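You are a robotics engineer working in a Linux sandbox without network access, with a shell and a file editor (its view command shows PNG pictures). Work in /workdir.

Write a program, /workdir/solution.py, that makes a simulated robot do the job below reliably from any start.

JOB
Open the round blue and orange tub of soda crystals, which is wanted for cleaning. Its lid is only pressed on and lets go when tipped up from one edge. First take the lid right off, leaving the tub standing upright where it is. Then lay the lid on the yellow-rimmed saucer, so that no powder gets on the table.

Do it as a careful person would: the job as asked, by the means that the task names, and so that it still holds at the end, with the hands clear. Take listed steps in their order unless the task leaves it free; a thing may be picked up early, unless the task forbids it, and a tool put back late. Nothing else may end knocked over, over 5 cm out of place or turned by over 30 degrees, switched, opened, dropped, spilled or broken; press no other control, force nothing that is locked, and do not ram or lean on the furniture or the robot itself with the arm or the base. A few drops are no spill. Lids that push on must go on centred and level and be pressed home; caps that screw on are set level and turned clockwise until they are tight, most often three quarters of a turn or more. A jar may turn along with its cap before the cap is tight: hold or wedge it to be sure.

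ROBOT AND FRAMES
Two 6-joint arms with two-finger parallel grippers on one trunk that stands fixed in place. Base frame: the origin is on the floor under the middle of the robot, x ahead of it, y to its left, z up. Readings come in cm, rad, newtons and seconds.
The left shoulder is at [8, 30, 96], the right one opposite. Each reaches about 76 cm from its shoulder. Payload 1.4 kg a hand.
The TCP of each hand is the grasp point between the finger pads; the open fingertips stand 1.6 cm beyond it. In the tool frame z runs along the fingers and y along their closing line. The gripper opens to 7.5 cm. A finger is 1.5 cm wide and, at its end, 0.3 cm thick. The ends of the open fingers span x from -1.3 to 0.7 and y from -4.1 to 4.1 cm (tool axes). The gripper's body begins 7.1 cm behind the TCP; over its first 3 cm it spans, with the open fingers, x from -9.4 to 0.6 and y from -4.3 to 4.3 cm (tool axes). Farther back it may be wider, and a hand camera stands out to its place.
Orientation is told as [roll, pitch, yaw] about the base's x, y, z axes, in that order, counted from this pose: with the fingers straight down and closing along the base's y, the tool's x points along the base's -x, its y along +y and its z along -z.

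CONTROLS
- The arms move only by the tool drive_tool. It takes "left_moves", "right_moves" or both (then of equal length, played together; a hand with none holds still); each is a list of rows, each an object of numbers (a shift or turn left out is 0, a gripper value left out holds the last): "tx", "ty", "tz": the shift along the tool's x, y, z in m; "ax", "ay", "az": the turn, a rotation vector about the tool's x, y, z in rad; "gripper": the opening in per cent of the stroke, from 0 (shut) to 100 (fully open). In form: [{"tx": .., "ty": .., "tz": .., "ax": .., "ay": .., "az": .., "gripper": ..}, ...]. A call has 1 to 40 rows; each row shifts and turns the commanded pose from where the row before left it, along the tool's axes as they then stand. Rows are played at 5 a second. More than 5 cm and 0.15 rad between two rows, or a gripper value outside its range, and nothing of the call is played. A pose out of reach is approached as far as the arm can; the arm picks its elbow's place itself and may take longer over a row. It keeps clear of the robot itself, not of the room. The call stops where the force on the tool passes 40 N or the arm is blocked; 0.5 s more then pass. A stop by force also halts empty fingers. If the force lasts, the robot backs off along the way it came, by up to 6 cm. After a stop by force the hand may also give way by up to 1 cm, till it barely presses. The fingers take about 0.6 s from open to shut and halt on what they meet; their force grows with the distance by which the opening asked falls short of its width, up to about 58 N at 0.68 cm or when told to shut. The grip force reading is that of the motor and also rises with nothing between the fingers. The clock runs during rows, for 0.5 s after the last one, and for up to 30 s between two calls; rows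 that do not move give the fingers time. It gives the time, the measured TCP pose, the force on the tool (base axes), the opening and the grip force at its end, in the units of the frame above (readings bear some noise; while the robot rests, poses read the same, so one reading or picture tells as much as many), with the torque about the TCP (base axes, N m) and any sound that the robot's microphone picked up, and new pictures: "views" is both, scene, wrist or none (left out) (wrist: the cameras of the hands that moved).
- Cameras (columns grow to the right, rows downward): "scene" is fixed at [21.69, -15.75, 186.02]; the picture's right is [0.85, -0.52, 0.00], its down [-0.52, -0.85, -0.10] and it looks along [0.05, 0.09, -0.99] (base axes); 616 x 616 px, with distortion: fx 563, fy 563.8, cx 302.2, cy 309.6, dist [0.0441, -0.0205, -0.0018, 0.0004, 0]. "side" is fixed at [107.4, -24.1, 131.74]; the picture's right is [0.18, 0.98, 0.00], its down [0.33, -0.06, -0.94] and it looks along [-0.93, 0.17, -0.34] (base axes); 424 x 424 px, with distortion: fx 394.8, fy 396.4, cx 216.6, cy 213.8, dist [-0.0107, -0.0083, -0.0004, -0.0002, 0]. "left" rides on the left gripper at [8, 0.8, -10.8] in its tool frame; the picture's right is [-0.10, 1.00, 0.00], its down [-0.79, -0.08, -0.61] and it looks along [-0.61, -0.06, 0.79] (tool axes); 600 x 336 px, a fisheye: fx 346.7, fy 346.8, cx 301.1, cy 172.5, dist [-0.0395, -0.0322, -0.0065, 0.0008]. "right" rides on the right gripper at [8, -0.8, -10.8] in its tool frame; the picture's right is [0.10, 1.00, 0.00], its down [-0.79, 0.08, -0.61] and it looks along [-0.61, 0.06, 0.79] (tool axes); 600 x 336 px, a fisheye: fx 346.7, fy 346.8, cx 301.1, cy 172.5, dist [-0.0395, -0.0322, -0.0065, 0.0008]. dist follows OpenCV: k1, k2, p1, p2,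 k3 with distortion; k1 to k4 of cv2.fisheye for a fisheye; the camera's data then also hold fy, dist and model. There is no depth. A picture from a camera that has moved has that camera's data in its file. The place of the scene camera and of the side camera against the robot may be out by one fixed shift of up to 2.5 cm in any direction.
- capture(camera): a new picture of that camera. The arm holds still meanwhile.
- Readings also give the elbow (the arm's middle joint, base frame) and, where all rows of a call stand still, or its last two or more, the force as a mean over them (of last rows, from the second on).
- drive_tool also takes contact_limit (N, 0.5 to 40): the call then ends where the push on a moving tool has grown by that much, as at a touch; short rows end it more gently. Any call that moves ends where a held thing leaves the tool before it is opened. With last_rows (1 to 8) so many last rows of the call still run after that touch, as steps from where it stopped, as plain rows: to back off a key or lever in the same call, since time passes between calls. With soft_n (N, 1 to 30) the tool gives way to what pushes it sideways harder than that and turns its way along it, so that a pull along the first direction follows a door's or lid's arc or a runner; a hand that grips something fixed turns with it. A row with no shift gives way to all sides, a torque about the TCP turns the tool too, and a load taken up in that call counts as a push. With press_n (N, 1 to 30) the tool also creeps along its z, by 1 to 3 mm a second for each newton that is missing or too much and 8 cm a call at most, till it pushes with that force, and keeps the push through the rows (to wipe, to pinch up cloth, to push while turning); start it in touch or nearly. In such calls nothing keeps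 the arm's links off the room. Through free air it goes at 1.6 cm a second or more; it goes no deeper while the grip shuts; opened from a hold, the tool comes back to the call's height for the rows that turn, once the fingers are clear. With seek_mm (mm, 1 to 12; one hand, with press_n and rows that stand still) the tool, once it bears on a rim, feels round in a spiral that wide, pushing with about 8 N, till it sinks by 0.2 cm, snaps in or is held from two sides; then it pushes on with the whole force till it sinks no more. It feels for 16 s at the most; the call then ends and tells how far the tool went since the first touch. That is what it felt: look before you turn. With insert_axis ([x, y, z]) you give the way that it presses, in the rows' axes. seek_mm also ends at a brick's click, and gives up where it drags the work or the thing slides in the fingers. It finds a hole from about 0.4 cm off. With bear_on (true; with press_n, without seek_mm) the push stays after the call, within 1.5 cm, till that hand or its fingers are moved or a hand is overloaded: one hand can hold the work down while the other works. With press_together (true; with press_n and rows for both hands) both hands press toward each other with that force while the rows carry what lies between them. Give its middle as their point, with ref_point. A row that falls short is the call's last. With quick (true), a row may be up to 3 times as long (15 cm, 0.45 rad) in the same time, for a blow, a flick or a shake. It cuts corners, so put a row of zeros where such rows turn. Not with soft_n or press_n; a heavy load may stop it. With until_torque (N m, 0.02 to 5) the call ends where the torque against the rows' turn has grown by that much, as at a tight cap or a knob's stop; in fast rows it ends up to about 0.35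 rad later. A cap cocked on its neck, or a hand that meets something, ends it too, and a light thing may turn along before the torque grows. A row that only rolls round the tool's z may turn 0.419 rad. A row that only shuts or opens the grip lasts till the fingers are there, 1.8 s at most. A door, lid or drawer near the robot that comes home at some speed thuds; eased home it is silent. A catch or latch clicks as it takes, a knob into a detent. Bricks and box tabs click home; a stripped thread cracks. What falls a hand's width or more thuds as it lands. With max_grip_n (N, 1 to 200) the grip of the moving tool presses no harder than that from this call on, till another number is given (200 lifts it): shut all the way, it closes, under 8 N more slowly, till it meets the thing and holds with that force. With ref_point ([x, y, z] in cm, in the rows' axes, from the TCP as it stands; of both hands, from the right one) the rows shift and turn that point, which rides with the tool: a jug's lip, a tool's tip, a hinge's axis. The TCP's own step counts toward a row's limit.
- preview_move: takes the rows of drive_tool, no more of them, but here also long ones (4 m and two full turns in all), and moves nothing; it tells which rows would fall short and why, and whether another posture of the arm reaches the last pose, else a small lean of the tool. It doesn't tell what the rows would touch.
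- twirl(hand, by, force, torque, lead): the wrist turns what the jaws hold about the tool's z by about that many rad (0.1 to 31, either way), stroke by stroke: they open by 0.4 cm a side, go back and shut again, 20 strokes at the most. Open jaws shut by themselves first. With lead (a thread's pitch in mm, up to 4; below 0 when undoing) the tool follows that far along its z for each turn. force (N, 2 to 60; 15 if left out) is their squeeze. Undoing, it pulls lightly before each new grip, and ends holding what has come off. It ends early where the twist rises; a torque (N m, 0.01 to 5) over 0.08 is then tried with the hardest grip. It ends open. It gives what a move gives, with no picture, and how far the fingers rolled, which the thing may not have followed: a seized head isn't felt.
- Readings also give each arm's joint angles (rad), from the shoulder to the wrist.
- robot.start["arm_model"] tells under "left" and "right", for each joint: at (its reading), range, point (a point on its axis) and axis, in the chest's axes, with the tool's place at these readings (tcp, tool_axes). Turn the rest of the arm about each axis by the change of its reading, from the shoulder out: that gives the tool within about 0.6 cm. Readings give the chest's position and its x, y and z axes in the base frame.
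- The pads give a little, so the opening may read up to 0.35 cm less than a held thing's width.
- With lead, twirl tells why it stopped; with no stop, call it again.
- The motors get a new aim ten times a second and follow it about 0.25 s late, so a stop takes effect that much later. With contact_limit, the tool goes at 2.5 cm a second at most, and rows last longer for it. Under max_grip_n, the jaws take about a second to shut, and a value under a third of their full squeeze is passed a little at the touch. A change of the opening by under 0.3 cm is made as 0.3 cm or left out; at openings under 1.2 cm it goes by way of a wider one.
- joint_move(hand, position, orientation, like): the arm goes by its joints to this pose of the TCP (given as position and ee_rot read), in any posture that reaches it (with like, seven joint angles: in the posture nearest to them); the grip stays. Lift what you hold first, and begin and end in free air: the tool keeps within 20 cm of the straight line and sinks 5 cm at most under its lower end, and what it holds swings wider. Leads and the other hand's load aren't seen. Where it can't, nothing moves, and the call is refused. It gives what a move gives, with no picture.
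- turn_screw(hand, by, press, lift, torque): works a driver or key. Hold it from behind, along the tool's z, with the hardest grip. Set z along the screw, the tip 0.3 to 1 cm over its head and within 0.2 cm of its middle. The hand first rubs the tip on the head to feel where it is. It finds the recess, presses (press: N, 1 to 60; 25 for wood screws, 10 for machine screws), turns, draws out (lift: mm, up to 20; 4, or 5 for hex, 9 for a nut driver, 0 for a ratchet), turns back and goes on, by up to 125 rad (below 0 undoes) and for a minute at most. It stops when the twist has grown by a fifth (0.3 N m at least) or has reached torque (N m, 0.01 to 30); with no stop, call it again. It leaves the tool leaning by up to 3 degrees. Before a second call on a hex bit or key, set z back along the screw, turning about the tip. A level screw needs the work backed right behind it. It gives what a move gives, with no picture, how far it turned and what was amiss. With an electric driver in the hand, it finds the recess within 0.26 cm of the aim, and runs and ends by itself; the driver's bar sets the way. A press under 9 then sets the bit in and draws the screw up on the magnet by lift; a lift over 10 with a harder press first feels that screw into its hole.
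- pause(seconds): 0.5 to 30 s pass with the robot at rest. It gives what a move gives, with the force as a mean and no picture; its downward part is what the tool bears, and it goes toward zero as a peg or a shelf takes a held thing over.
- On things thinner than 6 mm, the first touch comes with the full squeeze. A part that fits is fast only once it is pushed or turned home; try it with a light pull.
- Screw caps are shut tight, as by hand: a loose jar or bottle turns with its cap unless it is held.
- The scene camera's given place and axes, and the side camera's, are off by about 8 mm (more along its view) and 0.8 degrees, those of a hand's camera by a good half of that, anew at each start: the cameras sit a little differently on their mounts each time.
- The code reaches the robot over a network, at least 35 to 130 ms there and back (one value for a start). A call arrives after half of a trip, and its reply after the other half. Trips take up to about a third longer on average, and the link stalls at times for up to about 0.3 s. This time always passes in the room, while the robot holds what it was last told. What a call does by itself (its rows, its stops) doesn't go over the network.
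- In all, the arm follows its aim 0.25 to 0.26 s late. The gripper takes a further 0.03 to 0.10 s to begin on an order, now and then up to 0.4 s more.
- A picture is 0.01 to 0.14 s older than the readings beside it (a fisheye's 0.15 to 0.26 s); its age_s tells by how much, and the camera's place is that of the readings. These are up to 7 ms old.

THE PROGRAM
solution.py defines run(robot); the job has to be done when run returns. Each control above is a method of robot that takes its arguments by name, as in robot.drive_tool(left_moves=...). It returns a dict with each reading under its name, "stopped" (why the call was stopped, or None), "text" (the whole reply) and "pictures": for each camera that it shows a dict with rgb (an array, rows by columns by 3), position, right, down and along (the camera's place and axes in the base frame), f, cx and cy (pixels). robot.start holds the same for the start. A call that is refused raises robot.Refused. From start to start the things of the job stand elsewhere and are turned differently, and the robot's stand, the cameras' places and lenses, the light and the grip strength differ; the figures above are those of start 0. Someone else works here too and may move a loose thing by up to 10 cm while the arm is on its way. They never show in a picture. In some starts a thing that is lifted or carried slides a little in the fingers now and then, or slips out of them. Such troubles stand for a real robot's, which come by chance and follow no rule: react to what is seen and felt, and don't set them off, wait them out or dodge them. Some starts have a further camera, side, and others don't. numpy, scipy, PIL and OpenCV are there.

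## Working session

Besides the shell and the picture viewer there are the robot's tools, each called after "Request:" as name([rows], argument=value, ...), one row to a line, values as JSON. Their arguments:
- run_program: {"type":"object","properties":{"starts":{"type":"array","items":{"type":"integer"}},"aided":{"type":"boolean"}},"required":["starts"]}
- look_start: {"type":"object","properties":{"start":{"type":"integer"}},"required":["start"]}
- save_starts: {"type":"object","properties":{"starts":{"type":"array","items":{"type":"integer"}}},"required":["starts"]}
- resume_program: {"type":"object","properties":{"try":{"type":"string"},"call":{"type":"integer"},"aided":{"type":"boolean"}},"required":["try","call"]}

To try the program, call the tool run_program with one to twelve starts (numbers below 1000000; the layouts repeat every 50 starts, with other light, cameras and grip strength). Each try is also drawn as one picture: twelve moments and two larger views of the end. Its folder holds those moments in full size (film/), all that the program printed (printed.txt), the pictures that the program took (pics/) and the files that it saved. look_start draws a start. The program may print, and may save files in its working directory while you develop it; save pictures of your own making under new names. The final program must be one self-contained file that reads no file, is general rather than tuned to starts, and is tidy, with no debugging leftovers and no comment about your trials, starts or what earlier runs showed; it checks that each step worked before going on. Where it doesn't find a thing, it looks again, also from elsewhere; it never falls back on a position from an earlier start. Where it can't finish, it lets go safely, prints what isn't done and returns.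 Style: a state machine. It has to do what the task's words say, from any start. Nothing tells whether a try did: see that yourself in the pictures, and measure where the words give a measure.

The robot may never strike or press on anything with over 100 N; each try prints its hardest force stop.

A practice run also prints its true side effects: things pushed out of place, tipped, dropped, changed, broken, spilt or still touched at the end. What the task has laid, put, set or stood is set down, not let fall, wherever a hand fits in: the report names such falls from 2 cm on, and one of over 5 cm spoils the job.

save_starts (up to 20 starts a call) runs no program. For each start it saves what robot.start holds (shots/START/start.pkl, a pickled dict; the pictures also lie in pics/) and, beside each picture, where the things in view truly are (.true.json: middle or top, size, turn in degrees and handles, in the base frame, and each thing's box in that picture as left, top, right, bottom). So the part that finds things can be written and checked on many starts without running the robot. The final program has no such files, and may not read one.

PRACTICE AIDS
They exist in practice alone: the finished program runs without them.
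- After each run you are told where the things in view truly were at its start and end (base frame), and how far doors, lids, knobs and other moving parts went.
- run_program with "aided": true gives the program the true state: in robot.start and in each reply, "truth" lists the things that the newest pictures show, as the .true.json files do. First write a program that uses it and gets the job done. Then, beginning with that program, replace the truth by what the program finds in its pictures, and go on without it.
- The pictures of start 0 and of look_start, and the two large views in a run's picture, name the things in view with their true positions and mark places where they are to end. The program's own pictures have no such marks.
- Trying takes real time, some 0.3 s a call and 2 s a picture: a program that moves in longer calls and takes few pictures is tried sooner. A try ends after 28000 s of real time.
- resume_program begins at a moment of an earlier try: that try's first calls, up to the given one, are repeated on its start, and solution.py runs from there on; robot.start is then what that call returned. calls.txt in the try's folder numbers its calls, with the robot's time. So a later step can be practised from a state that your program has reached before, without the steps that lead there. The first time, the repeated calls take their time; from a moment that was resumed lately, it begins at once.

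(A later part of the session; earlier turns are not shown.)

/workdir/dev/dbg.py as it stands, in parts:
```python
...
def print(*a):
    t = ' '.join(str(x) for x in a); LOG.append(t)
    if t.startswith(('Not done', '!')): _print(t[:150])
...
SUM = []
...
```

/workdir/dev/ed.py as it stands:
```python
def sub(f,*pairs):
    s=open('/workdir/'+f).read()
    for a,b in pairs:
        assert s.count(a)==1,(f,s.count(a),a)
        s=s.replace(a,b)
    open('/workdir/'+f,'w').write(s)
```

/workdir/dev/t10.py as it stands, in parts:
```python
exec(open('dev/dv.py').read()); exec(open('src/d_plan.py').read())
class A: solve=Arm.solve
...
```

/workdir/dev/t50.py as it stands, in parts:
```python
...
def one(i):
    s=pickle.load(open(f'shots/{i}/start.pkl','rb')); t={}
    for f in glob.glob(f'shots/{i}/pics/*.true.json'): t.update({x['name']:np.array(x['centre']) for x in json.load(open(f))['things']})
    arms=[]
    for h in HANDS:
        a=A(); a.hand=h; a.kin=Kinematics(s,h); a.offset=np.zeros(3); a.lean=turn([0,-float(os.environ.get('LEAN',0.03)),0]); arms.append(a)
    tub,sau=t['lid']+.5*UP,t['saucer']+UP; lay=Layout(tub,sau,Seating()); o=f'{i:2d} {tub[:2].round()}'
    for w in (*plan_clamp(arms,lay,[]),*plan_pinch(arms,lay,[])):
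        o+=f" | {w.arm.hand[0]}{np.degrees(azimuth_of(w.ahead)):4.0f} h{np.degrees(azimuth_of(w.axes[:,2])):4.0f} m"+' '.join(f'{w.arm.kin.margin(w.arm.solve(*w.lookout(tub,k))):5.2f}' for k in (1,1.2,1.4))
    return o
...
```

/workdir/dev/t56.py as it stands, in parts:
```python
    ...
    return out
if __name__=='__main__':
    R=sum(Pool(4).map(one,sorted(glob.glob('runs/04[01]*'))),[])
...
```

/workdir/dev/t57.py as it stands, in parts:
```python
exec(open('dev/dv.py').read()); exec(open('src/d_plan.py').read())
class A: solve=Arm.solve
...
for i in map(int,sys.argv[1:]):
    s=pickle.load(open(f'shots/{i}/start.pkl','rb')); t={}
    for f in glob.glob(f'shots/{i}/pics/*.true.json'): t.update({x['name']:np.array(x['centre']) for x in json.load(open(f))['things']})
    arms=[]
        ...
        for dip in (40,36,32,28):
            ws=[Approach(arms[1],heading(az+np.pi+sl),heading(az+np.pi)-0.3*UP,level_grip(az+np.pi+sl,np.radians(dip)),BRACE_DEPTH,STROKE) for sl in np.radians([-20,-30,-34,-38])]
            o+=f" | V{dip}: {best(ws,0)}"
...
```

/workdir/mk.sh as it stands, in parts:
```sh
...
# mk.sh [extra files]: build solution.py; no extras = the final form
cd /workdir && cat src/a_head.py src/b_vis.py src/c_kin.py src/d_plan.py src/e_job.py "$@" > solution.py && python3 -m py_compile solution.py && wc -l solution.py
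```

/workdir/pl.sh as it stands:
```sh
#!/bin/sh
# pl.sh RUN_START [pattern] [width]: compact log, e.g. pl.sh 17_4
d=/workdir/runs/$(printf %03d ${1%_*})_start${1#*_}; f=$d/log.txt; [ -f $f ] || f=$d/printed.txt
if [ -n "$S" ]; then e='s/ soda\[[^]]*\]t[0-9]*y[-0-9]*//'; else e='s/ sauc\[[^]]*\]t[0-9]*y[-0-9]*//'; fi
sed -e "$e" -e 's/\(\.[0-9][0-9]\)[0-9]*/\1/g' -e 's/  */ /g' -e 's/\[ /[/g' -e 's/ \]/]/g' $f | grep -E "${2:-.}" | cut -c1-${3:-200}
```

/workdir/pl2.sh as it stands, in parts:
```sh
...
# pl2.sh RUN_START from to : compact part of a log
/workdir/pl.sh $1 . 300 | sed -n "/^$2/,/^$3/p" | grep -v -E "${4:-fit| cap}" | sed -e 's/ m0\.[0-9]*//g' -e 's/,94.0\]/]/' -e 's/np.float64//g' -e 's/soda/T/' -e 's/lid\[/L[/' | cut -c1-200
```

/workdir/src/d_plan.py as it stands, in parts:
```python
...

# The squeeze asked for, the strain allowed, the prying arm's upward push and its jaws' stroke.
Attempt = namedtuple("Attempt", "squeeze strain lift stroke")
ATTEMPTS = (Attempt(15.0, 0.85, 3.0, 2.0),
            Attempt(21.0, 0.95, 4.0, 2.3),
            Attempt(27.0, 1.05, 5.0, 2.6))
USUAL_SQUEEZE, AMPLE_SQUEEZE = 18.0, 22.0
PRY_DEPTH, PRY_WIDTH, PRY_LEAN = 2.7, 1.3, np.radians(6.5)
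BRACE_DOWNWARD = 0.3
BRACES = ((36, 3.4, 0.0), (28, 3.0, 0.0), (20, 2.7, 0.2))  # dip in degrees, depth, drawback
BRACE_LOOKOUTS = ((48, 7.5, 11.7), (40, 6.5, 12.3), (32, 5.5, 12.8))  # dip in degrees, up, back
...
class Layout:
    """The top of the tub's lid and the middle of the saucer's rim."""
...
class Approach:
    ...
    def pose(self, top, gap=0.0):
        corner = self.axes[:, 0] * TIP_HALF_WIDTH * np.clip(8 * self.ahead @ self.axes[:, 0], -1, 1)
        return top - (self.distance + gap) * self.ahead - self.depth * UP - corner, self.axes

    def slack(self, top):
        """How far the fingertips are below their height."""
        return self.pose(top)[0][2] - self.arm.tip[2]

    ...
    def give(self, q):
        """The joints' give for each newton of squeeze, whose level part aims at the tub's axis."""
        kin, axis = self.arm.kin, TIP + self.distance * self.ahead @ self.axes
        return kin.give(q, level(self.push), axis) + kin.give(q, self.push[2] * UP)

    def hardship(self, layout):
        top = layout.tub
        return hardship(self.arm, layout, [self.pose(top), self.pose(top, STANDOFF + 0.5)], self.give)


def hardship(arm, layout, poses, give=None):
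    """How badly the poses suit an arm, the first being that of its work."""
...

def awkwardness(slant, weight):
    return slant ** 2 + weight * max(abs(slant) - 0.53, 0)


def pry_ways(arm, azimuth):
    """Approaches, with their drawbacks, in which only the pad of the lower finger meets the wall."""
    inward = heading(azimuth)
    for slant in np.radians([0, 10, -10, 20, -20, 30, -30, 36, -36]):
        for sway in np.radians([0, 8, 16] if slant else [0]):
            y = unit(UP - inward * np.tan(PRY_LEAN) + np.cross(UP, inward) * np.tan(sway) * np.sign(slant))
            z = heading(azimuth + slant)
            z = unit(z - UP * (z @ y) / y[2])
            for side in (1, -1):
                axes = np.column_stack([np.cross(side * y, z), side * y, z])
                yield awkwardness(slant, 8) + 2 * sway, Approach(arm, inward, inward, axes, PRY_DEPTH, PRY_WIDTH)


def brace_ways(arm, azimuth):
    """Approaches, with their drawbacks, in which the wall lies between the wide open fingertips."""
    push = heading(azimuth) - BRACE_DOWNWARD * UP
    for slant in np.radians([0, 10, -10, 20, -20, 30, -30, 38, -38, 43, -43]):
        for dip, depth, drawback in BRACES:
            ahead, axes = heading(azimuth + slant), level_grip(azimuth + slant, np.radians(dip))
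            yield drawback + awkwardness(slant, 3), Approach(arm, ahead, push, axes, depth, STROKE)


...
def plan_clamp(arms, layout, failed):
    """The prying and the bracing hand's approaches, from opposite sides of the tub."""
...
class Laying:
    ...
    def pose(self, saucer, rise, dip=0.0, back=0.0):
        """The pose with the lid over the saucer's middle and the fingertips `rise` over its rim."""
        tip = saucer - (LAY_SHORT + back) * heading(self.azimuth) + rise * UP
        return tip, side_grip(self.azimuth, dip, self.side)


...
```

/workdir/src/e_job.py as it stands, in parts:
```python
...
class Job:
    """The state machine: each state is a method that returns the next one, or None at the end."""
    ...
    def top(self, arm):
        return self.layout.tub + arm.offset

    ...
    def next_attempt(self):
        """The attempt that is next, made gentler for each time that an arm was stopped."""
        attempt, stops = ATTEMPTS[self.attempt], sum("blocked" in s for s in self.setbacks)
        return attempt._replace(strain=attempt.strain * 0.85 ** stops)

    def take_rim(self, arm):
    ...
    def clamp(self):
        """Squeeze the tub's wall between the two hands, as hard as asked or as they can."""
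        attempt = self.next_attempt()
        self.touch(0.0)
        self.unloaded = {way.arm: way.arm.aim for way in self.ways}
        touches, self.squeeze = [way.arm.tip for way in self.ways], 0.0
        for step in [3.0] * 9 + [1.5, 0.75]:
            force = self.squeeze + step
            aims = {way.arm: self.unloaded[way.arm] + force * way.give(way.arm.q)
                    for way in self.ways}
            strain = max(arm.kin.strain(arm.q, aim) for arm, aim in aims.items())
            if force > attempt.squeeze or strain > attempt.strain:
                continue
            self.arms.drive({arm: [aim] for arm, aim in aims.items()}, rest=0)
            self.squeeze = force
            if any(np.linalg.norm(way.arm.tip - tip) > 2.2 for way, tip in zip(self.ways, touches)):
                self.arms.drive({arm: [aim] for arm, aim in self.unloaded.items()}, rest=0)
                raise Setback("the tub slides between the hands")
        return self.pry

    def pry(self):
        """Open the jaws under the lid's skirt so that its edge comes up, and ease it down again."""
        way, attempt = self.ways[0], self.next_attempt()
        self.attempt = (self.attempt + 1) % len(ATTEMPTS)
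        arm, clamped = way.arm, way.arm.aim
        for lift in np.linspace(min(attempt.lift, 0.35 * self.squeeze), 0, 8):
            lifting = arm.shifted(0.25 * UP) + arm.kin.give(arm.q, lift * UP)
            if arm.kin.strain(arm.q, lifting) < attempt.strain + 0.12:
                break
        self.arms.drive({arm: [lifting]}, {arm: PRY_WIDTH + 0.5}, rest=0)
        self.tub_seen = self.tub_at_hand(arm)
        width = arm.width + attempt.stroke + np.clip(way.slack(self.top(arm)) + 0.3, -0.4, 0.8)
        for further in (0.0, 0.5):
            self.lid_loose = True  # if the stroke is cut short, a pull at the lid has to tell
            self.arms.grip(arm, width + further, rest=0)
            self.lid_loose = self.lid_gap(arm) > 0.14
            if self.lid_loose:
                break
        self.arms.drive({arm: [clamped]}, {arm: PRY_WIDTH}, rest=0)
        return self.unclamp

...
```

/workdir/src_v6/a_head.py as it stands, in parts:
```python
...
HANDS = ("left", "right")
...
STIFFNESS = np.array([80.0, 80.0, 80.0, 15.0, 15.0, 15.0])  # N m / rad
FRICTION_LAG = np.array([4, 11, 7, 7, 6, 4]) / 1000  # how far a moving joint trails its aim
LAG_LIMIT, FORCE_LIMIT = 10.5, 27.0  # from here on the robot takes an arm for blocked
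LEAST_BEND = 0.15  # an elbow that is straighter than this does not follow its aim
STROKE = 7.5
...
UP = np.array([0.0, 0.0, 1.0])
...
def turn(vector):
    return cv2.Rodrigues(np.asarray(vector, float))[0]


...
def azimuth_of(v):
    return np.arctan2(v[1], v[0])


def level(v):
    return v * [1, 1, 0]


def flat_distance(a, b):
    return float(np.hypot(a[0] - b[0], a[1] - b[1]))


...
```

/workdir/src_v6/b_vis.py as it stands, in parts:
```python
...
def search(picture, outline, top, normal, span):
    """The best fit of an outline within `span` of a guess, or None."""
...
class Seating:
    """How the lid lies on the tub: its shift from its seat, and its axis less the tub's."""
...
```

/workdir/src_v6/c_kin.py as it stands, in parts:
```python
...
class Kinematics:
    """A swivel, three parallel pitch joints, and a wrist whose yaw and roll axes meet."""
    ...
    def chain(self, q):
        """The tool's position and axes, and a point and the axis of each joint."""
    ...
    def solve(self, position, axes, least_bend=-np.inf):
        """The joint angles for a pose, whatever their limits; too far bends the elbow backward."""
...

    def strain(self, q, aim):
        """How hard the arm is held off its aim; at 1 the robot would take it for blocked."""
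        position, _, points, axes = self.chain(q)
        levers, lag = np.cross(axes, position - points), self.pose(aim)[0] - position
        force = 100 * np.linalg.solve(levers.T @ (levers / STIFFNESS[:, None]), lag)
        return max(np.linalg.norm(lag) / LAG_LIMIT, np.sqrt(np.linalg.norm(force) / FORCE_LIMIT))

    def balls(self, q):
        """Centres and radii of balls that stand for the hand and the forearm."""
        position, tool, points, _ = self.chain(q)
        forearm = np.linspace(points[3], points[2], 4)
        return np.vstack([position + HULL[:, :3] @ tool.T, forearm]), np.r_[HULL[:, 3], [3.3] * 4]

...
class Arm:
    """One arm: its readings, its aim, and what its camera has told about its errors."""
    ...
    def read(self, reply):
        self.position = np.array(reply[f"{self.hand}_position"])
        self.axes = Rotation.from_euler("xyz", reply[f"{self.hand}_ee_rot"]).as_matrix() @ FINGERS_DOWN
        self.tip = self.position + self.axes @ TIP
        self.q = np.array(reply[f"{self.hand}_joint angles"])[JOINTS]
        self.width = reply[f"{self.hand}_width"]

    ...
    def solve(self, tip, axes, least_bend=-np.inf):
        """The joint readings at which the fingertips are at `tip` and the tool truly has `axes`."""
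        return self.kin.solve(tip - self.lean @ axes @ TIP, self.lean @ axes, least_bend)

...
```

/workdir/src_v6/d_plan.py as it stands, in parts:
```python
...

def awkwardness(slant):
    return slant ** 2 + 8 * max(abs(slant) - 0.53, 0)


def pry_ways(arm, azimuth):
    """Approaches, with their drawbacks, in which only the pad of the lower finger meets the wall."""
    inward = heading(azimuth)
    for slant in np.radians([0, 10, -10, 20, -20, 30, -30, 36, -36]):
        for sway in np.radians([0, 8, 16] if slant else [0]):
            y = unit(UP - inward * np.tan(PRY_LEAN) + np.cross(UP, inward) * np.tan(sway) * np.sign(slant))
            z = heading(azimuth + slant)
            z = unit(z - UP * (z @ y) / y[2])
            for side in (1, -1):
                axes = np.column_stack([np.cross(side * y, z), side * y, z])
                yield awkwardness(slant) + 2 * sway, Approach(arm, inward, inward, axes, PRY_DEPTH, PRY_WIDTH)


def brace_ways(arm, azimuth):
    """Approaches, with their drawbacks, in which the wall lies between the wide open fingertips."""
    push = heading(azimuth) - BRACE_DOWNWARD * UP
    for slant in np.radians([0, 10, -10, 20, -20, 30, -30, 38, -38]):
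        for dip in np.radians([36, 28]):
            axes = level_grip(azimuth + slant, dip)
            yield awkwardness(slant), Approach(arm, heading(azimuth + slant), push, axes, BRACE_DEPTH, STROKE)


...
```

```bash
cd /workdir && sed -i 's/BRACE_DEPTH/3.2/' dev/t57.py && python3 dev/t57.py 2 3 21 | sed 's/  */ /g'
```

```text
2 [ 68.2 -23.5 99.7]
 -110 far: Q 0.0 h -74 m-0.50 b-0.69 | near side: Q21.5 h 34 m 0.31 b 1.34 | V40: Q19.0 h 50 m 0.14 b 0.41 | V36: Q19.0 h 50 m 0.34 b 0.61 | V32: Q19.5 h 50 m 0.50 b 0.75 | V28: Q19.5 h 50 m 0.46 b 0.87
 -100 far: Q 0.0 h -64 m-0.14 b-0.34 | near side: Q20.0 h 44 m 0.30 b 1.09 | V40: Q17.0 h 46 m 0.33 b 0.60 | V36: Q17.0 h 46 m 0.54 b 0.75 | V32: Q17.5 h 50 m 0.50 b 0.75 | V28: Q18.5 h 60 m 0.09 b 0.34
 -95 far: Q 0.0 h -59 m-0.00 b 0.16 | near side: Q20.0 h 49 m 0.22 b 0.92 | V40: Q16.5 h 51 m 0.09 b 0.35 | V36: Q17.0 h 55 m 0.07 b 0.31 | V32: Q17.0 h 55 m 0.24 b 0.52 | V28: Q17.0 h 55 m 0.40 b 0.67
 -90 far: Q 2.0 h -54 m 0.10 b 0.36 | near side: Q20.0 h 60 m 0.04 b 0.42 | V40: Q16.0 h 52 m 0.04 b 0.27 | V36: Q16.0 h 52 m 0.23 b 0.51 | V32: Q16.5 h 56 m 0.18 b 0.46 | V28: Q17.0 h 60 m 0.09 b 0.34
 -85 far: Q 2.5 h -49 m 0.13 b 0.40 | near side: Q19.5 h 59 m 0.06 b 0.40 | V40: Q 0.0 h 57 m-0.22 b-0.43 | V36: Q 0.0 h 57 m-0.05 b-0.13 | V32: Q16.0 h 57 m 0.12 b 0.39 | V28: Q16.5 h 57 m 0.29 b 0.57
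 -80 far: Q15.0 h -44 m 0.03 b 0.25 | near side: Q 0.0 h 64 m 0.02 b 1.00 | V40: Q 0.0 h 62 m-0.48 b-0.67 | V36: Q 0.0 h 62 m-0.36 b-0.56 | V32: Q 0.0 h 62 m-0.21 b-0.42 | V28: Q 0.0 h 62 m-0.06 b-0.17
3 [ 69.6 -21.1 99.7]
 -110 far: Q 0.0 h -74 m-0.52 b-0.70 | near side: Q20.5 h 34 m 0.32 b 1.29 | V40: Q18.0 h 40 m 0.41 b 0.66 | V36: Q18.5 h 50 m 0.20 b 0.48 | V32: Q19.0 h 50 m 0.41 b 0.66 | V28: Q19.0 h 50 m 0.48 b 0.80
 -100 far: Q 0.0 h -64 m-0.13 b-0.32 | near side: Q20.0 h 50 m 0.24 b 0.88 | V40: Q16.5 h 46 m 0.18 b 0.45 | V36: Q16.5 h 46 m 0.39 b 0.65 | V32: Q17.0 h 50 m 0.41 b 0.66 | V28: Q17.0 h 50 m 0.48 b 0.80
 -95 far: Q 0.0 h -59 m 0.02 b 0.21 | near side: Q19.5 h 55 m 0.17 b 0.57 | V40: Q16.0 h 47 m 0.13 b 0.41 | V36: Q16.0 h 47 m 0.35 b 0.61 | V32: Q16.5 h 55 m 0.13 b 0.40 | V28: Q16.5 h 55 m 0.32 b 0.59
 -90 far: Q 5.5 h -60 m 0.04 b 0.27 | near side: Q19.0 h 54 m 0.19 b 0.56 | V40: Q 0.0 h 52 m-0.09 b-0.24 | V36: Q15.5 h 52 m 0.10 b 0.37 | V32: Q16.0 h 56 m 0.07 b 0.32 | V28: Q16.0 h 56 m 0.26 b 0.53
 -85 far: Q 9.0 h -65 m 0.04 b 0.26 | near side: Q18.5 h 59 m 0.03 b 0.25 | V40: Q 0.0 h 57 m-0.35 b-0.55 | V36: Q 0.0 h 57 m-0.16 b-0.36 | V32: Q 0.0 h 57 m 0.01 b 0.21 | V28: Q15.5 h 57 m 0.19 b 0.47
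 -80 far: Q16.0 h -44 m 0.03 b 0.25 | near side: Q16.5 h 64 m 0.06 b 0.96 | V40: Q 0.0 h 62 m-0.60 b-0.75 | V36: Q 0.0 h 62 m-0.45 b-0.65 | V32: Q 0.0 h 62 m-0.31 b-0.52 | V28: Q 0.0 h 62 m-0.14 b-0.33
21 [ 72.8 -11.2 99.7]
 -110 far: Q 0.0 h -74 m-0.39 b-0.59 | near side: Q20.5 h 50 m 0.31 b 0.75 | V40: Q16.5 h 32 m 0.10 b 0.36 | V36: Q17.0 h 36 m 0.26 b 0.54 | V32: Q18.0 h 50 m 0.04 b 0.26 | V28: Q18.0 h 50 m 0.25 b 0.53
 -100 far: Q11.0 h -64 m 0.05 b 0.29 | near side: Q18.0 h 50 m 0.30 b 0.65 | V40: Q 0.0 h 42 m-0.14 b-0.32 | V36: Q15.0 h 42 m 0.10 b 0.36 | V32: Q15.5 h 46 m 0.19 b 0.47 | V28: Q15.5 h 46 m 0.41 b 0.66
 -95 far: Q12.0 h -65 m 0.12 b 0.39 | near side: Q17.5 h 55 m 0.07 b 0.32 | V40: Q 0.0 h 47 m-0.30 b-0.51 | V36: Q 0.0 h 47 m-0.07 b-0.19 | V32: Q14.5 h 47 m 0.16 b 0.43 | V28: Q15.0 h 51 m 0.20 b 0.48
 -90 far: Q13.0 h -70 m 0.03 b 0.25 | near side: Q16.5 h 54 m 0.10 b 0.37 | V40: Q 0.0 h 52 m-0.47 b-0.66 | V36: Q 0.0 h 52 m-0.27 b-0.48 | V32: Q 0.0 h 52 m-0.05 b-0.13 | V28: Q14.0 h 52 m 0.16 b 0.43
 -85 far: Q14.0 h -65 m 0.25 b 0.53 | near side: Q15.5 h 75 m 0.03 b 0.33 | V40: Q 0.0 h 57 m-0.67 b-0.80 | V36: Q 0.0 h 57 m-0.48 b-0.67 | V32: Q 0.0 h 57 m-0.29 b-0.50 | V28: Q 0.0 h 57 m-0.08 b-0.23
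 -80 far: Q16.0 h -44 m 0.17 b 0.45 | near side: Q14.5 h 70 m 0.12 b 0.60 | V40: Q 0.0 h 62 m-0.90 b-0.93 | V36: Q 0.0 h 62 m-0.72 b-0.83 | V32: Q 0.0 h 62 m-0.54 b-0.71 | V28: Q 0.0 h 62 m-0.36 b-0.57
```

```bash
cd /workdir && python3 - <<'E'
exec(open('/workdir/dev/ed.py').read())
sub('src/a_head.py',
('''LAG_LIMIT, FORCE_LIMIT = 10.5, 27.0  # from here on the robot takes an arm for blocked
''',''),
)
sub('src/c_kin.py',
('''    def strain(self, q, aim):
        """How hard the arm is held off its aim; at 1 the robot would take it for blocked."""
        position, _, points, axes = self.chain(q)
        levers, lag = np.cross(axes, position - points), self.pose(aim)[0] - position
        force = 100 * np.linalg.solve(levers.T @ (levers / STIFFNESS[:, None]), lag)
        return max(np.linalg.norm(lag) / LAG_LIMIT, np.sqrt(np.linalg.norm(force) / FORCE_LIMIT))
''','''    def strain(self, q, aim, most_lag=10.5, most_force=27.0):
        """How hard the arm is held off its aim; well past 1 the robot takes it for blocked."""
        position, _, points, axes = self.chain(q)
        levers, lag = np.cross(axes, position - points), self.pose(aim)[0] - position
        force = 100 * np.linalg.solve(levers.T @ (levers / STIFFNESS[:, None]), lag)
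        return max(np.linalg.norm(lag) / most_lag, np.sqrt(np.linalg.norm(force) / most_force))
'''))
sub('src/d_plan.py',
('''# The squeeze asked for, the strain allowed, the prying arm's upward push and its jaws' stroke.
Attempt = namedtuple("Attempt", "squeeze strain lift stroke")
ATTEMPTS = (Attempt(15.0, 0.85, 3.0, 2.0),
            Attempt(21.0, 0.95, 4.0, 2.3),
            Attempt(27.0, 1.05, 5.0, 2.6))
''','''# The squeeze asked for, the lag and the force that an arm's strain is measured against, the
# prying arm's upward push, and its jaws' stroke.
Attempt = namedtuple("Attempt", "squeeze lag force lift stroke")
ATTEMPTS = (Attempt(15.0, 8.9, 21.0, 3.0, 2.0),
            Attempt(21.0, 10.0, 36.0, 4.0, 2.3),
            Attempt(27.0, 10.8, 60.0, 5.0, 2.6))
'''),
('''((36, 3.4, 0.0), (28, 3.0, 0.0), (20, 2.7, 0.2))''','''((36, 3.4, 0.0), (32, 3.2, 0.1), (28, 3.0, 0.4))'''),
('30, -30, 38, -38, 43, -43]','30, -30, 38, -38]'),
('awkwardness(slant, 3)','awkwardness(slant)'),
('awkwardness(slant, 8)','awkwardness(slant)'),
('''def awkwardness(slant, weight):
    return slant ** 2 + weight * max''','''def awkwardness(slant):
    return slant ** 2 + 8 * max'''),
)
sub('src/e_job.py',
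('''        """The attempt that is next, made gentler for each time that an arm was stopped."""
        attempt, stops = ATTEMPTS[self.attempt], sum("blocked" in s for s in self.setbacks)
        return attempt._replace(strain=attempt.strain * 0.85 ** stops)
''','''        """The attempt that is next, made gentler for each time that an arm was stopped."""
        attempt, stops = ATTEMPTS[self.attempt], sum("blocked" in s for s in self.setbacks)
        return attempt._replace(force=ATTEMPTS[0].force * 0.9 ** stops) if stops else attempt
'''),
('''            strain = max(arm.kin.strain(arm.q, aim) for arm, aim in aims.items())
            if force > attempt.squeeze or strain > attempt.strain:
                continue
''','''            strain = max(arm.kin.strain(arm.q, aim, attempt.lag, attempt.force)
                         for arm, aim in aims.items())
            if force > attempt.squeeze or strain > 1:
                continue
'''),
('''            if any(np.linalg.norm(way.arm.tip - tip) > 2.2 for way, tip in zip(self.ways, touches)):
''','''            if brace.slack(self.top(brace.arm)) > 0.8:
                brace.push = level(brace.push)
            if any(flat_distance(way.arm.tip, tip) > 2.2 for way, tip in zip(self.ways, touches)):
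'''),
('''        attempt = self.next_attempt()
        self.touch''','''        brace, attempt = self.ways[1], self.next_attempt()
        self.touch'''),
('''arm.kin.strain(arm.q, lifting) < attempt.strain + 0.12:''','''arm.kin.strain(arm.q, lifting, attempt.lag, attempt.force) < 1.13:'''),
)
E
./mk.sh dev/dbg.py; for l in 0.03 0.1; do LEAN=$l python3 dev/t10.py 2 3 21 6 31 26 24 11; done
```

```text
1465 solution.py
 2 [ 68. -23.] l p -85 h -65 d -3 s 1.0 m0.14 Q11 c5.4 lo3.1 ram124 | r p  95 h  57 d 32 s 0.0 m0.27 Q17 c1.1 lo4.4 ram132 | l h -68 d  2 s 1.0 m0.32 lay10 c0.2 2s
 3 [ 69. -21.] l p -85 h -65 d -6 s 1.0 m0.12 Q13 c4.8 lo1.9 ram122 | r p  95 h  57 d 32 s 0.0 m0.16 Q16 c1.7 lo4.4 ram130 | l h -68 d  2 s 1.0 m0.34 lay-40 c0.2 1s
21 [ 72. -11.] l p -95 h -65 d -2 s 1.0 m0.24 Q13 c2.3 lo3.5 ram 31 | r p  85 h  55 d 28 s 0.0 m0.14 Q16 c1.6 lo3.5 ram 16 | r h -23 d  2 s 1.0 m0.41 lay50 c0.2 2s
 6 [68. 13.] r p  90 h  60 d -6 s-1.0 m0.60 Q15 c1.5 lo2.1 ram125 | l p -90 h -60 d 36 s 0.0 m0.18 Q17 c1.0 lo5.3 ram129 | r h   7 d  2 s-1.0 m0.48 lay20 c0.2 2s
31 [ 66. -12.] l p -90 h -80 d -4 s 1.0 m0.30 Q18 c0.8 lo2.9 ram 28 | r p  90 h  60 d 36 s 0.0 m0.37 Q18 c0.5 lo5.3 ram  7 | r h -15 d  2 s-1.0 m0.43 lay60 c0.2 1s
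26 [ 63. -20.] l p -85 h -75 d -4 s 1.0 m0.51 Q19 c0.3 lo2.8 ram 17 | r p  95 h  65 d 36 s 0.0 m0.41 Q19 c0.2 lo5.3 ram  7 | r h -23 d  2 s-1.0 m0.38 lay10 c0.2 1s
24 [ 38. -17.] l p -75 h -95 d -3 s-1.0 m0.28 Q22 c0.1 lo3.3 ram 32 | r p 105 h  85 d 36 s 0.0 m0.39 Q23 c0.1 lo5.4 ram 16 | l h -82 d  2 s-1.0 m0.47 lay-60 c0.3 1s
11 [65. -3.] l p-100 h -70 d  3 s-1.0 m0.28 Q19 c0.8 lo2.0 ram124 | r p  80 h  60 d 36 s 0.0 m0.50 Q20 c0.1 lo5.3 ram131 | l h -68 d  2 s-1.0 m0.34 lay-40 c0.2 1s
 2 [ 68. -23.] l p -80 h -70 d -5 s 1.0 m0.06 Q18 c3.0 lo1.9 ram123 | r p 100 h  62 d 32 s 0.0 m0.18 Q17 c1.5 lo3.9 ram132 | l h -68 d  2 s 1.0 m0.33 lay10 c0.2 1s
 3 [ 69. -21.] l p -85 h -65 d -6 s 1.0 m0.08 Q14 c4.5 lo0.8 ram122 | r p  95 h  57 d 36 s 0.0 m0.24 Q16 c1.1 lo4.7 ram130 | l h -68 d  2 s 1.0 m0.35 lay-40 c0.2 1s
21 [ 72. -11.] l p -95 h -65 d -2 s 1.0 m0.23 Q13 c2.3 lo3.2 ram 31 | r p  85 h  55 d 28 s 0.0 m0.36 Q16 c1.2 lo2.9 ram 16 | l h -52 d  2 s-1.0 m0.37 lay-70 c0.2 1s
 6 [68. 13.] r p  85 h  65 d -6 s-1.0 m0.54 Q17 c0.9 lo0.7 ram124 | l p -95 h -65 d 32 s 0.0 m0.31 Q17 c1.2 lo4.0 ram130 | r h  -7 d  2 s 1.0 m0.37 lay50 c0.2 1s
31 [ 66. -12.] l p -85 h -75 d -4 s 1.0 m0.39 Q19 c0.4 lo2.9 ram 28 | r p  95 h  65 d 36 s 0.0 m0.34 Q17 c0.7 lo4.9 ram  6 | r h -15 d  2 s-1.0 m0.43 lay30 c0.2 1s
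26 [ 63. -20.] l p -80 h -70 d -4 s 1.0 m0.59 Q21 c0.1 lo2.8 ram 17 | r p 100 h  70 d 36 s 0.0 m0.33 Q19 c0.2 lo5.0 ram  7 | r h -23 d  2 s-1.0 m0.37 lay10 c0.2 1s
24 [ 38. -17.] l p -75 h -95 d -3 s-1.0 m0.28 Q22 c0.1 lo3.1 ram 32 | r p 105 h  85 d 36 s 0.0 m0.38 Q23 c0.0 lo5.3 ram 16 | l h -82 d  2 s-1.0 m0.48 lay-60 c0.5 2s
11 [65. -3.] l p-100 h -70 d -2 s-1.0 m0.28 Q19 c1.1 lo2.5 ram124 | r p  80 h  70 d 36 s 0.0 m0.25 Q21 c0.1 lo5.0 ram131 | l h -68 d  2 s-1.0 m0.34 lay-40 c0.3 1s
```

```bash
cd /workdir && ./pl.sh 43_24 . 330 | grep -v -E "fit| cap|discs" | sed -e 's/ soda\[\([^]]*\)\]/ T\1 /' -e 's/lid\[[^]]*,\(99.[0-9]\)\]/L\1/' -e 's/np.float64//g' | awk '/^pry/{p=1; print prev2; print prev} /^unclamp/{p=0} p||/PLAN/{print} {prev2=prev; prev=$0}' | cut -c1-185 | head -48
```

```text
 PLAN [38.34 -17.14 98.44] [52.44 12.29 89.24] left in -125 hd -95 dip -2 s0.98 off[0. 0. 0.] | right in 55 hd 55 dip 36 s0.00 off[0. 0. 0.] [(0.3), (0.0)]
 PLAN [38.34 -17.14 98.44] [52.44 12.29 89.24] left in -70 hd -90 dip -1 s-0.96 off[-0.93 -0.28 1.86] | right in 80 hd 80 dip 36 s0.00 off[0.33 0.92 1.1] [(0.0), (0.0)]
 #24 t43 | l [35.71 -12.45 97.58] e[-1.08 1.77 -0.55] w1.29 F[-6 15 2] m0.37 | r [37.45 -20.9 96.11] e[3. -3.49 -0.21] w7.50 F[5 -15 3] m0.35 T38.3,-17.3,94.0 t0y178 L99.2t0y178
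 SQUEEZE 15.0 [(array([6., -17., -1.]), 0.81), (array([-3., 17., -6.]), 0.76)]
pry
 #25 t44 | l [35.71 -12.45 97.82] e[-1.21 1.86 -2.28] w1.78 F[-6 16 -2] m0.37 T38.4,-17.3,94.0 t0y178 L99.2t0y178
 #27 t45 | l [35.74 -12.47 97.65] e[-1.18 1.84 -2.44] w3.85 F[-5 14 -3] m0.38 T38.3,-17.2,94.1 t1y178 L99.3t2y178
 lid_gap -2.22e-16
 #29 t46 | l [35.78 -12.48 97.43] e[-1.15 1.83 -2.65] w4.33 F[-5 14 -2] m0.38 T38.3,-17.2,94.1 t2y179 L99.3t2y179
 lid_gap -2.22e-16
 #31 t48 | l [35.63 -12.56 97.34] e[-1.16 1.66 -0.78] w1.35 F[-6 14 2] m0.38 T38.3,-17.4,94.0 t0y179 L99.2t0y179
 POPPED False 15.0
 #47 t63 | l [36.01 -12.59 97.5] e[-1.39 2.29 -1.06] w1.34 F[-8 19 1] m0.38 | r [37.44 -21.06 96.35] e[3.86 -4.59 -0.27] w7.50 F[5 -21 6] m0.35 T38.4,-17.4,94.0 t0y177 L99.2t0y177
 SQUEEZE 21.0 [(array([7., -22., -0.]), 0.91), (array([-4., 23., -8.]), 0.87)]
pry
 #48 t64 | l [36.09 -12.58 97.46] e[-1.45 2.39 -3.71] w1.81 F[-8 21 -3] m0.39 T38.4,-17.4,94.0 t0y177 L99.2t0y177
 #50 t65 | l [36.38 -12.53 97.19] e[-1.18 2.44 -3.97] w4.55 F[-7 19 -4] m0.39 T38.4,-17.3,94.1 t2y178 L99.4t2y178
 lid_gap -2.22e-16
 #52 t66 | l [36.4 -12.53 97.09] e[-1.16 2.44 -4.06] w5.06 F[-8 20 -4] m0.39 T38.4,-17.3,94.1 t2y178 L99.4t2y178
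 lid_gap -2.22e-16
 #54 t68 | l [36.2 -12.56 97.55] e[-1.2 2.32 -1.02] w1.30 F[-8 19 1] m0.38 T38.5,-17.4,94.0 t0y178 L99.2t0y178
 POPPED False 21.0
 #71 t84 | l [36.25 -12.74 97.53] e[-1.68 2.72 -1.29] w1.29 F[-9 24 1] m0.38 | r [37.61 -21.08 96.18] e[5.05 -5.62 -0.6] w7.51 F[4 -22 6] m0.35 T38.7,-17.5,94.0 t0y176 L99.2t0y176
 SQUEEZE 27.0 [(array([9., -27., -1.]), 0.99), (array([-7., 27., -8.]), 0.95)]
pry
 #72 t84 | l [36.34 -12.72 97.47] e[-1.72 2.82 -4.63] w1.77 F[-7 25 -5] m0.39 T38.6,-17.5,94.0 t0y176 L99.2t0y176
 #74 t86 | l [36.6 -12.58 96.93] e[-1.48 2.96 -5.14] w4.79 F[-8 24 -4] m0.39 T38.5,-17.3,94.2 t3y176 L99.4t3y176
 lid_gap -2.22e-16
 #76 t87 | l [36.67 -12.6 96.94] e[-1.41 2.94 -5.13] w5.26 F[-7 22 -5] m0.39 T38.5,-17.3,94.2 t3y176 L99.4t3y176
 lid_gap -2.22e-16
 #78 t88 | l [36.26 -12.57 97.52] e[-1.65 2.89 -1.31] w1.29 F[-9 23 1] m0.37 T38.5,-17.4,94.0 t0y177 L99.2t0y177
 POPPED False 27.0
 PLAN [38.82 -17.62 98.44] [52.44 12.29 89.24] left in -125 hd -95 dip -2 s0.98 off[0.13 -0.55 2.15] | right in 55 hd 55 dip 36 s0.00 off[0.83 0.13 1.99] [(0.1), (0.0)]
 PLAN [38.82 -17.62 98.44] [52.44 12.29 89.24] left in -125 hd -95 dip -2 s0.98 off[-1.08 -0.03 1.69] | right in 55 hd 55 dip 36 s0.00 off[0.29 1.21 0.92] [(0.2), (0.0)]
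 #106 t132 | l [41.27 -13.69 98.01] e[6.44 3.31 0.15] w1.27 F[9 14 0] m0.26 | r [36.13 -20.29 95.62] e[-1.32 -1.87 -1.32] w7.50 F[-10 -10 2] m0.50 T38.6,-17.4,94.0 t0y177 L99.2t0y177
 SQUEEZE 15.0 [(array([-9., -12., -1.]), 0.71), (array([9., 12., -4.]), 0.77)]
pry
 #107 t133 | l [41.36 -13.64 98.44] e[6.39 3.44 -1.95] w1.77 F[12 9 -8] m0.26 T38.6,-17.4,94.0 t0y177 L99.2t0y177
 #109 t134 | l [41.42 -13.65 98.93] e[6.44 3.43 -1.47] w3.46 F[10 12 -5] m0.24 T38.7,-17.5,94.0 t0y177 L99.7t5y176
 lid_gap 0.91
 #111 t135 | l [41.33 -13.78 97.74] e[6.49 3.22 -0.11] w1.27 F[8 12 -2] m0.30 T38.7,-17.5,94.0 t0y177 L99.3t0y176
 POPPED True 15.0
 PLAN [38.82 -17.62 98.44] [52.44 12.29 89.24] left in -90 hd -90 dip 2 s1.00 off[-1.12 -0.16 2.19]
 PLAN [38.82 -17.62 98.44] [52.44 12.29 89.24] left in -90 hd -90 dip 2 s1.00 off[-0.8 -0.21 1.96]
```

```bash
cd /workdir && cat > dev/t63.py <<'E'
exec(open('dev/dv.py').read()); SRC=open('src/d_plan.py').read()
from multiprocessing import Pool
np.seterr(all='ignore')
class A: solve=Arm.solve
VAR=eval(sys.argv[1])
def one(i):
    s=pickle.load(open(f'shots/{i}/start.pkl','rb')); t={}
    for f in glob.glob(f'shots/{i}/pics/*.true.json'): t.update({x['name']:np.array(x['centre']) for x in json.load(open(f))['things']})
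    arms=[]
    for h in HANDS:
        a=A(); a.hand=h; a.kin=Kinematics(s,h); a.offset=np.zeros(3); a.lean=turn([0,-float(os.environ.get('LEAN',0.04)),0]); arms.append(a)
    tub,sau=t['lid']+.5*UP,t['saucer']+UP; o=f'{i:2d} {tub[:2].round()}'
    for v in VAR:
        src=SRC
        for a,b in v: assert a in src,a; src=src.replace(a,b)
        exec(src,globals()); lay=Layout(tub,sau,Seating()); p,b=plan_clamp(arms,lay,[])
        def Q(a): q=a.arm.solve(*a.pose(tub)); return 18/a.arm.kin.strain(q,q+18*a.give(q))
        az=np.degrees(azimuth_of(p.ahead)); c,r=p.arm.kin.balls(p.arm.solve(*p.pose(tub))); lo=((c[1:]-c[0])@p.arm.lean)[:,2]-r[1:]+p.pose(tub)[0][2]-88.6
        o+=f" | {p.arm.hand[0]}{az:4.0f}{np.degrees(azimuth_of(p.axes[:,2]))-az:+3.0f}{'du'[int(p.axes[2,1]>0)]} sw{abs(np.degrees(np.arcsin(p.axes[:,1]@np.cross(UP,p.ahead)))):2.0f} V{(np.degrees(azimuth_of(b.ahead))-az)%360-180:+3.0f} Q{min(Q(p),Q(b)):.0f} c{p.hardship(lay)+b.hardship(lay):.1f} lo{lo.min():.1f}"
    return o
if __name__=='__main__': print('\n'.join(Pool(2).map(one,[int(x) for x in sys.argv[2:]] or range(36))))
E
python3 dev/t63.py "[[], [('[0, 8, 16]','[0, 8]')], [('[0, 8, 16]','[0]')]]"
```

```text
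 0 [43. -1.] | l-100+30u sw16 V +0 Q22 c0.4 lo4.0 | l-115+36u sw 8 V +0 Q23 c1.3 lo3.8 | r 110-36u sw 0 V +0 Q22 c19.8 lo1.6
 1 [ 48. -18.] | l -95+30u sw 8 V-10 Q22 c0.0 lo3.6 | l -95+30u sw 8 V-10 Q22 c0.0 lo3.6 | l -85+30u sw 0 V-20 Q22 c1.1 lo2.8
 2 [ 68. -23.] | l -80+10u sw 8 V-38 Q17 c6.1 lo3.0 | l -80+10u sw 8 V-38 Q17 c6.1 lo3.0 | l -85+20u sw 0 V-38 Q12 c7.2 lo2.5
 3 [ 69. -21.] | l -85+20u sw 0 V-38 Q13 c6.3 lo2.4 | l -85+20u sw 0 V-38 Q13 c6.3 lo2.4 | l -85+20u sw 0 V-38 Q13 c6.3 lo2.4
 4 [ 36. -20.] | l-105+30u sw16 V +0 Q23 c0.3 lo4.0 | l-120+30u sw 8 V +0 Q22 c0.6 lo3.6 | l -95 +0d sw 0 V-10 Q23 c2.4 lo1.7
 5 [ 46. -22.] | l-100+10u sw 8 V-10 Q22 c0.0 lo3.0 | l-100+10u sw 8 V-10 Q22 c0.0 lo3.0 | l-105+20u sw 0 V +0 Q21 c0.3 lo2.4
 6 [68. 13.] | r  90-30d sw 0 V+30 Q15 c2.3 lo2.7 | r  90-30d sw 0 V+30 Q15 c2.3 lo2.7 | r  90-30d sw 0 V+30 Q15 c2.3 lo2.7
 7 [ 51. -11.] | l -95+30u sw16 V +0 Q22 c0.3 lo4.0 | l -95+30u sw 8 V +0 Q22 c0.7 lo3.6 | l -95+30u sw 0 V +0 Q22 c2.9 lo2.7
 8 [ 52. -18.] | l -85+20u sw 8 V-20 Q22 c0.0 lo3.3 | l -85+20u sw 8 V-20 Q22 c0.0 lo3.3 | l -90+30u sw 0 V-10 Q21 c0.3 lo2.8
 9 [ 53. -12.] | l-100+20u sw 8 V +0 Q21 c0.3 lo3.3 | l-100+20u sw 8 V +0 Q21 c0.3 lo3.3 | l-100+30u sw 0 V +0 Q20 c2.5 lo2.7
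10 [ 61. -14.] | l -90+10u sw16 V-20 Q20 c0.3 lo2.7 | l -95+20d sw 0 V-20 Q21 c0.8 lo1.7 | l -95+20d sw 0 V-20 Q21 c0.8 lo1.7
11 [65. -3.] | l-100+30d sw16 V-20 Q19 c0.9 lo1.9 | l -95+30d sw 8 V-20 Q19 c1.2 lo2.1 | l -95+30u sw 0 V-20 Q17 c1.6 lo2.5
12 [ 50. -17.] | l -90+30u sw 8 V-10 Q22 c0.0 lo3.6 | l -90+30u sw 8 V-10 Q22 c0.0 lo3.6 | l -80+30u sw 0 V-20 Q22 c1.2 lo2.8
13 [ 52. -13.] | l -75+30u sw 8 V-20 Q22 c0.4 lo3.6 | l -75+30u sw 8 V-20 Q22 c0.4 lo3.6 | l -75+30u sw 0 V-20 Q22 c1.8 lo2.8
14 [60. -5.] | l -85+30u sw 8 V-20 Q20 c0.2 lo3.6 | l -85+30u sw 8 V-20 Q20 c0.2 lo3.6 | l -90+30u sw 0 V-20 Q19 c2.5 lo2.7
15 [ 52. -14.] | l -90+20u sw 8 V-10 Q22 c0.1 lo3.3 | l -90+20u sw 8 V-10 Q22 c0.1 lo3.3 | l -95+30u sw 0 V-10 Q21 c0.7 lo2.8
16 [ 51. -14.] | l-100+20u sw 8 V +0 Q22 c0.0 lo3.3 | l-100+20u sw 8 V +0 Q22 c0.0 lo3.3 | l-100+30u sw 0 V +0 Q20 c0.8 lo2.7
17 [61. -7.] | l -95+30d sw 0 V-10 Q21 c0.4 lo2.0 | l -95+30d sw 0 V-10 Q21 c0.4 lo2.0 | l -95+30d sw 0 V-10 Q21 c0.4 lo2.0
18 [54. -5.] | l -80+20u sw16 V-10 Q22 c0.1 lo3.3 | l -95+30d sw 0 V +0 Q22 c0.5 lo2.0 | l -95+30d sw 0 V +0 Q22 c0.5 lo2.0
19 [60. -8.] | l -85+20u sw 0 V-20 Q21 c0.4 lo2.3 | l -85+20u sw 0 V-20 Q21 c0.4 lo2.3 | l -85+20u sw 0 V-20 Q21 c0.4 lo2.3
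20 [ 55. -17.] | l -95+10u sw 8 V-10 Q21 c0.0 lo3.0 | l -95+10u sw 8 V-10 Q21 c0.0 lo3.0 | l -90+20u sw 0 V-10 Q21 c0.2 lo2.4
21 [ 72. -11.] | l -95+30u sw 8 V-30 Q13 c3.7 lo3.6 | l -95+30u sw 8 V-30 Q13 c3.7 lo3.6 | l -95+30u sw 0 V-30 Q13 c5.9 lo2.6
22 [ 46. -11.] | l-110+30u sw 8 V +0 Q22 c0.3 lo3.6 | l-110+30u sw 8 V +0 Q22 c0.3 lo3.6 | l-120+30u sw 0 V +0 Q21 c2.4 lo2.1
23 [56. -9.] | l -90+30u sw 8 V-10 Q21 c0.1 lo3.6 | l -90+30u sw 8 V-10 Q21 c0.1 lo3.6 | l -65+30u sw 0 V-30 Q21 c1.7 lo2.8
24 [ 38. -17.] | l -75-20d sw 8 V-20 Q22 c0.2 lo3.3 | l -75-20d sw 8 V-20 Q22 c0.2 lo3.3 | l-115+30d sw 0 V +0 Q23 c1.5 lo2.0
25 [60. -7.] | l -85+30u sw 8 V-20 Q20 c0.4 lo3.6 | l -85+30u sw 8 V-20 Q20 c0.4 lo3.6 | l -80+30u sw 0 V-30 Q19 c0.8 lo2.8
26 [ 63. -20.] | l -85+10u sw16 V-30 Q19 c0.5 lo2.7 | l -85+20u sw 8 V-30 Q18 c0.8 lo3.3 | l -80+30u sw 0 V-30 Q18 c1.5 lo2.8
27 [ 54. -11.] | l -85+30u sw 8 V-10 Q22 c0.0 lo3.6 | l -85+30u sw 8 V-10 Q22 c0.0 lo3.6 | l -85+30d sw 0 V-10 Q22 c0.4 lo2.3
28 [ 44. -16.] | l-115+30u sw16 V +0 Q21 c0.2 lo4.0 | l-110+30u sw 8 V +0 Q21 c0.7 lo3.6 | l-115+30u sw 0 V +0 Q21 c3.3 lo2.6
29 [ 58. -20.] | l -80+20u sw 0 V-30 Q22 c0.1 lo2.5 | l -80+20u sw 0 V-30 Q22 c0.1 lo2.5 | l -80+20u sw 0 V-30 Q22 c0.1 lo2.5
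30 [ 38. -20.] | l-115+30u sw 8 V +0 Q22 c0.3 lo3.6 | l-115+30u sw 8 V +0 Q22 c0.3 lo3.6 | l-120+30u sw 0 V +0 Q21 c1.6 lo2.6
31 [ 66. -12.] | l -90+10u sw16 V-30 Q18 c1.3 lo2.7 | l -90+20u sw 8 V-30 Q17 c1.7 lo3.3 | l -90+30u sw 0 V-30 Q16 c3.6 lo2.7
32 [ 54. -13.] | l-100+20u sw 0 V +0 Q20 c0.6 lo2.2 | l-100+20u sw 0 V +0 Q20 c0.6 lo2.2 | l-100+20u sw 0 V +0 Q20 c0.6 lo2.2
33 [ 40. -12.] | l-120+30u sw16 V +0 Q23 c0.3 lo4.0 | l-110+30d sw 8 V +0 Q22 c0.7 lo2.1 | l-125+36u sw 0 V +0 Q22 c4.8 lo2.6
34 [50.  5.] | l -90+30u sw16 V +0 Q22 c0.3 lo4.0 | r 105-30d sw 8 V +0 Q22 c1.5 lo3.6 | r 100-30u sw 0 V +0 Q22 c4.2 lo1.9
35 [ 39. -16.] | l-120+30u sw 8 V +0 Q22 c0.0 lo3.6 | l-120+30u sw 8 V +0 Q22 c0.0 lo3.6 | l-110+30u sw 0 V +0 Q23 c3.9 lo2.7
```

```bash
cd /workdir && python3 - <<'E'
exec(open('/workdir/dev/ed.py').read())
sub('src/d_plan.py',
('np.radians([0, 8, 16] if slant else [0])','SWAYS[:3 if slant else 1]'),
('awkwardness(slant) + 2 * sway','awkwardness(slant) + (4 * sway) ** 2'),
('BRACE_DOWNWARD = 0.3\n','SWAYS = np.radians([0, 8, 16])\nBRACE_DOWNWARD = 0.3\n'))
E
cat > dev/f_lad.py <<'E'

import os,re
ATTEMPTS = tuple(Attempt(q, 10.8, 60.0, 3.5, 2.2) for q in (6.0, 9.0, 12.0, 15.0, 18.0, 21.0, 24.0))
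_m = re.search(r'start(\d+)', os.getcwd()); VARIANT = int(_m[1]) // 50 if _m else -1
SUM.append(f'var{VARIANT} {os.getcwd()[-20:] if VARIANT < 0 else ""}')
if VARIANT == 1: PRY_LEAN = np.radians(9.5)
if VARIANT == 2: PRY_LEAN = np.radians(12.5)
Job.sight_lid = lambda s: None
Job.recover = lambda s: None
E
./mk.sh dev/dbg.py dev/f_lad.py
```

```text
1475 solution.py
```

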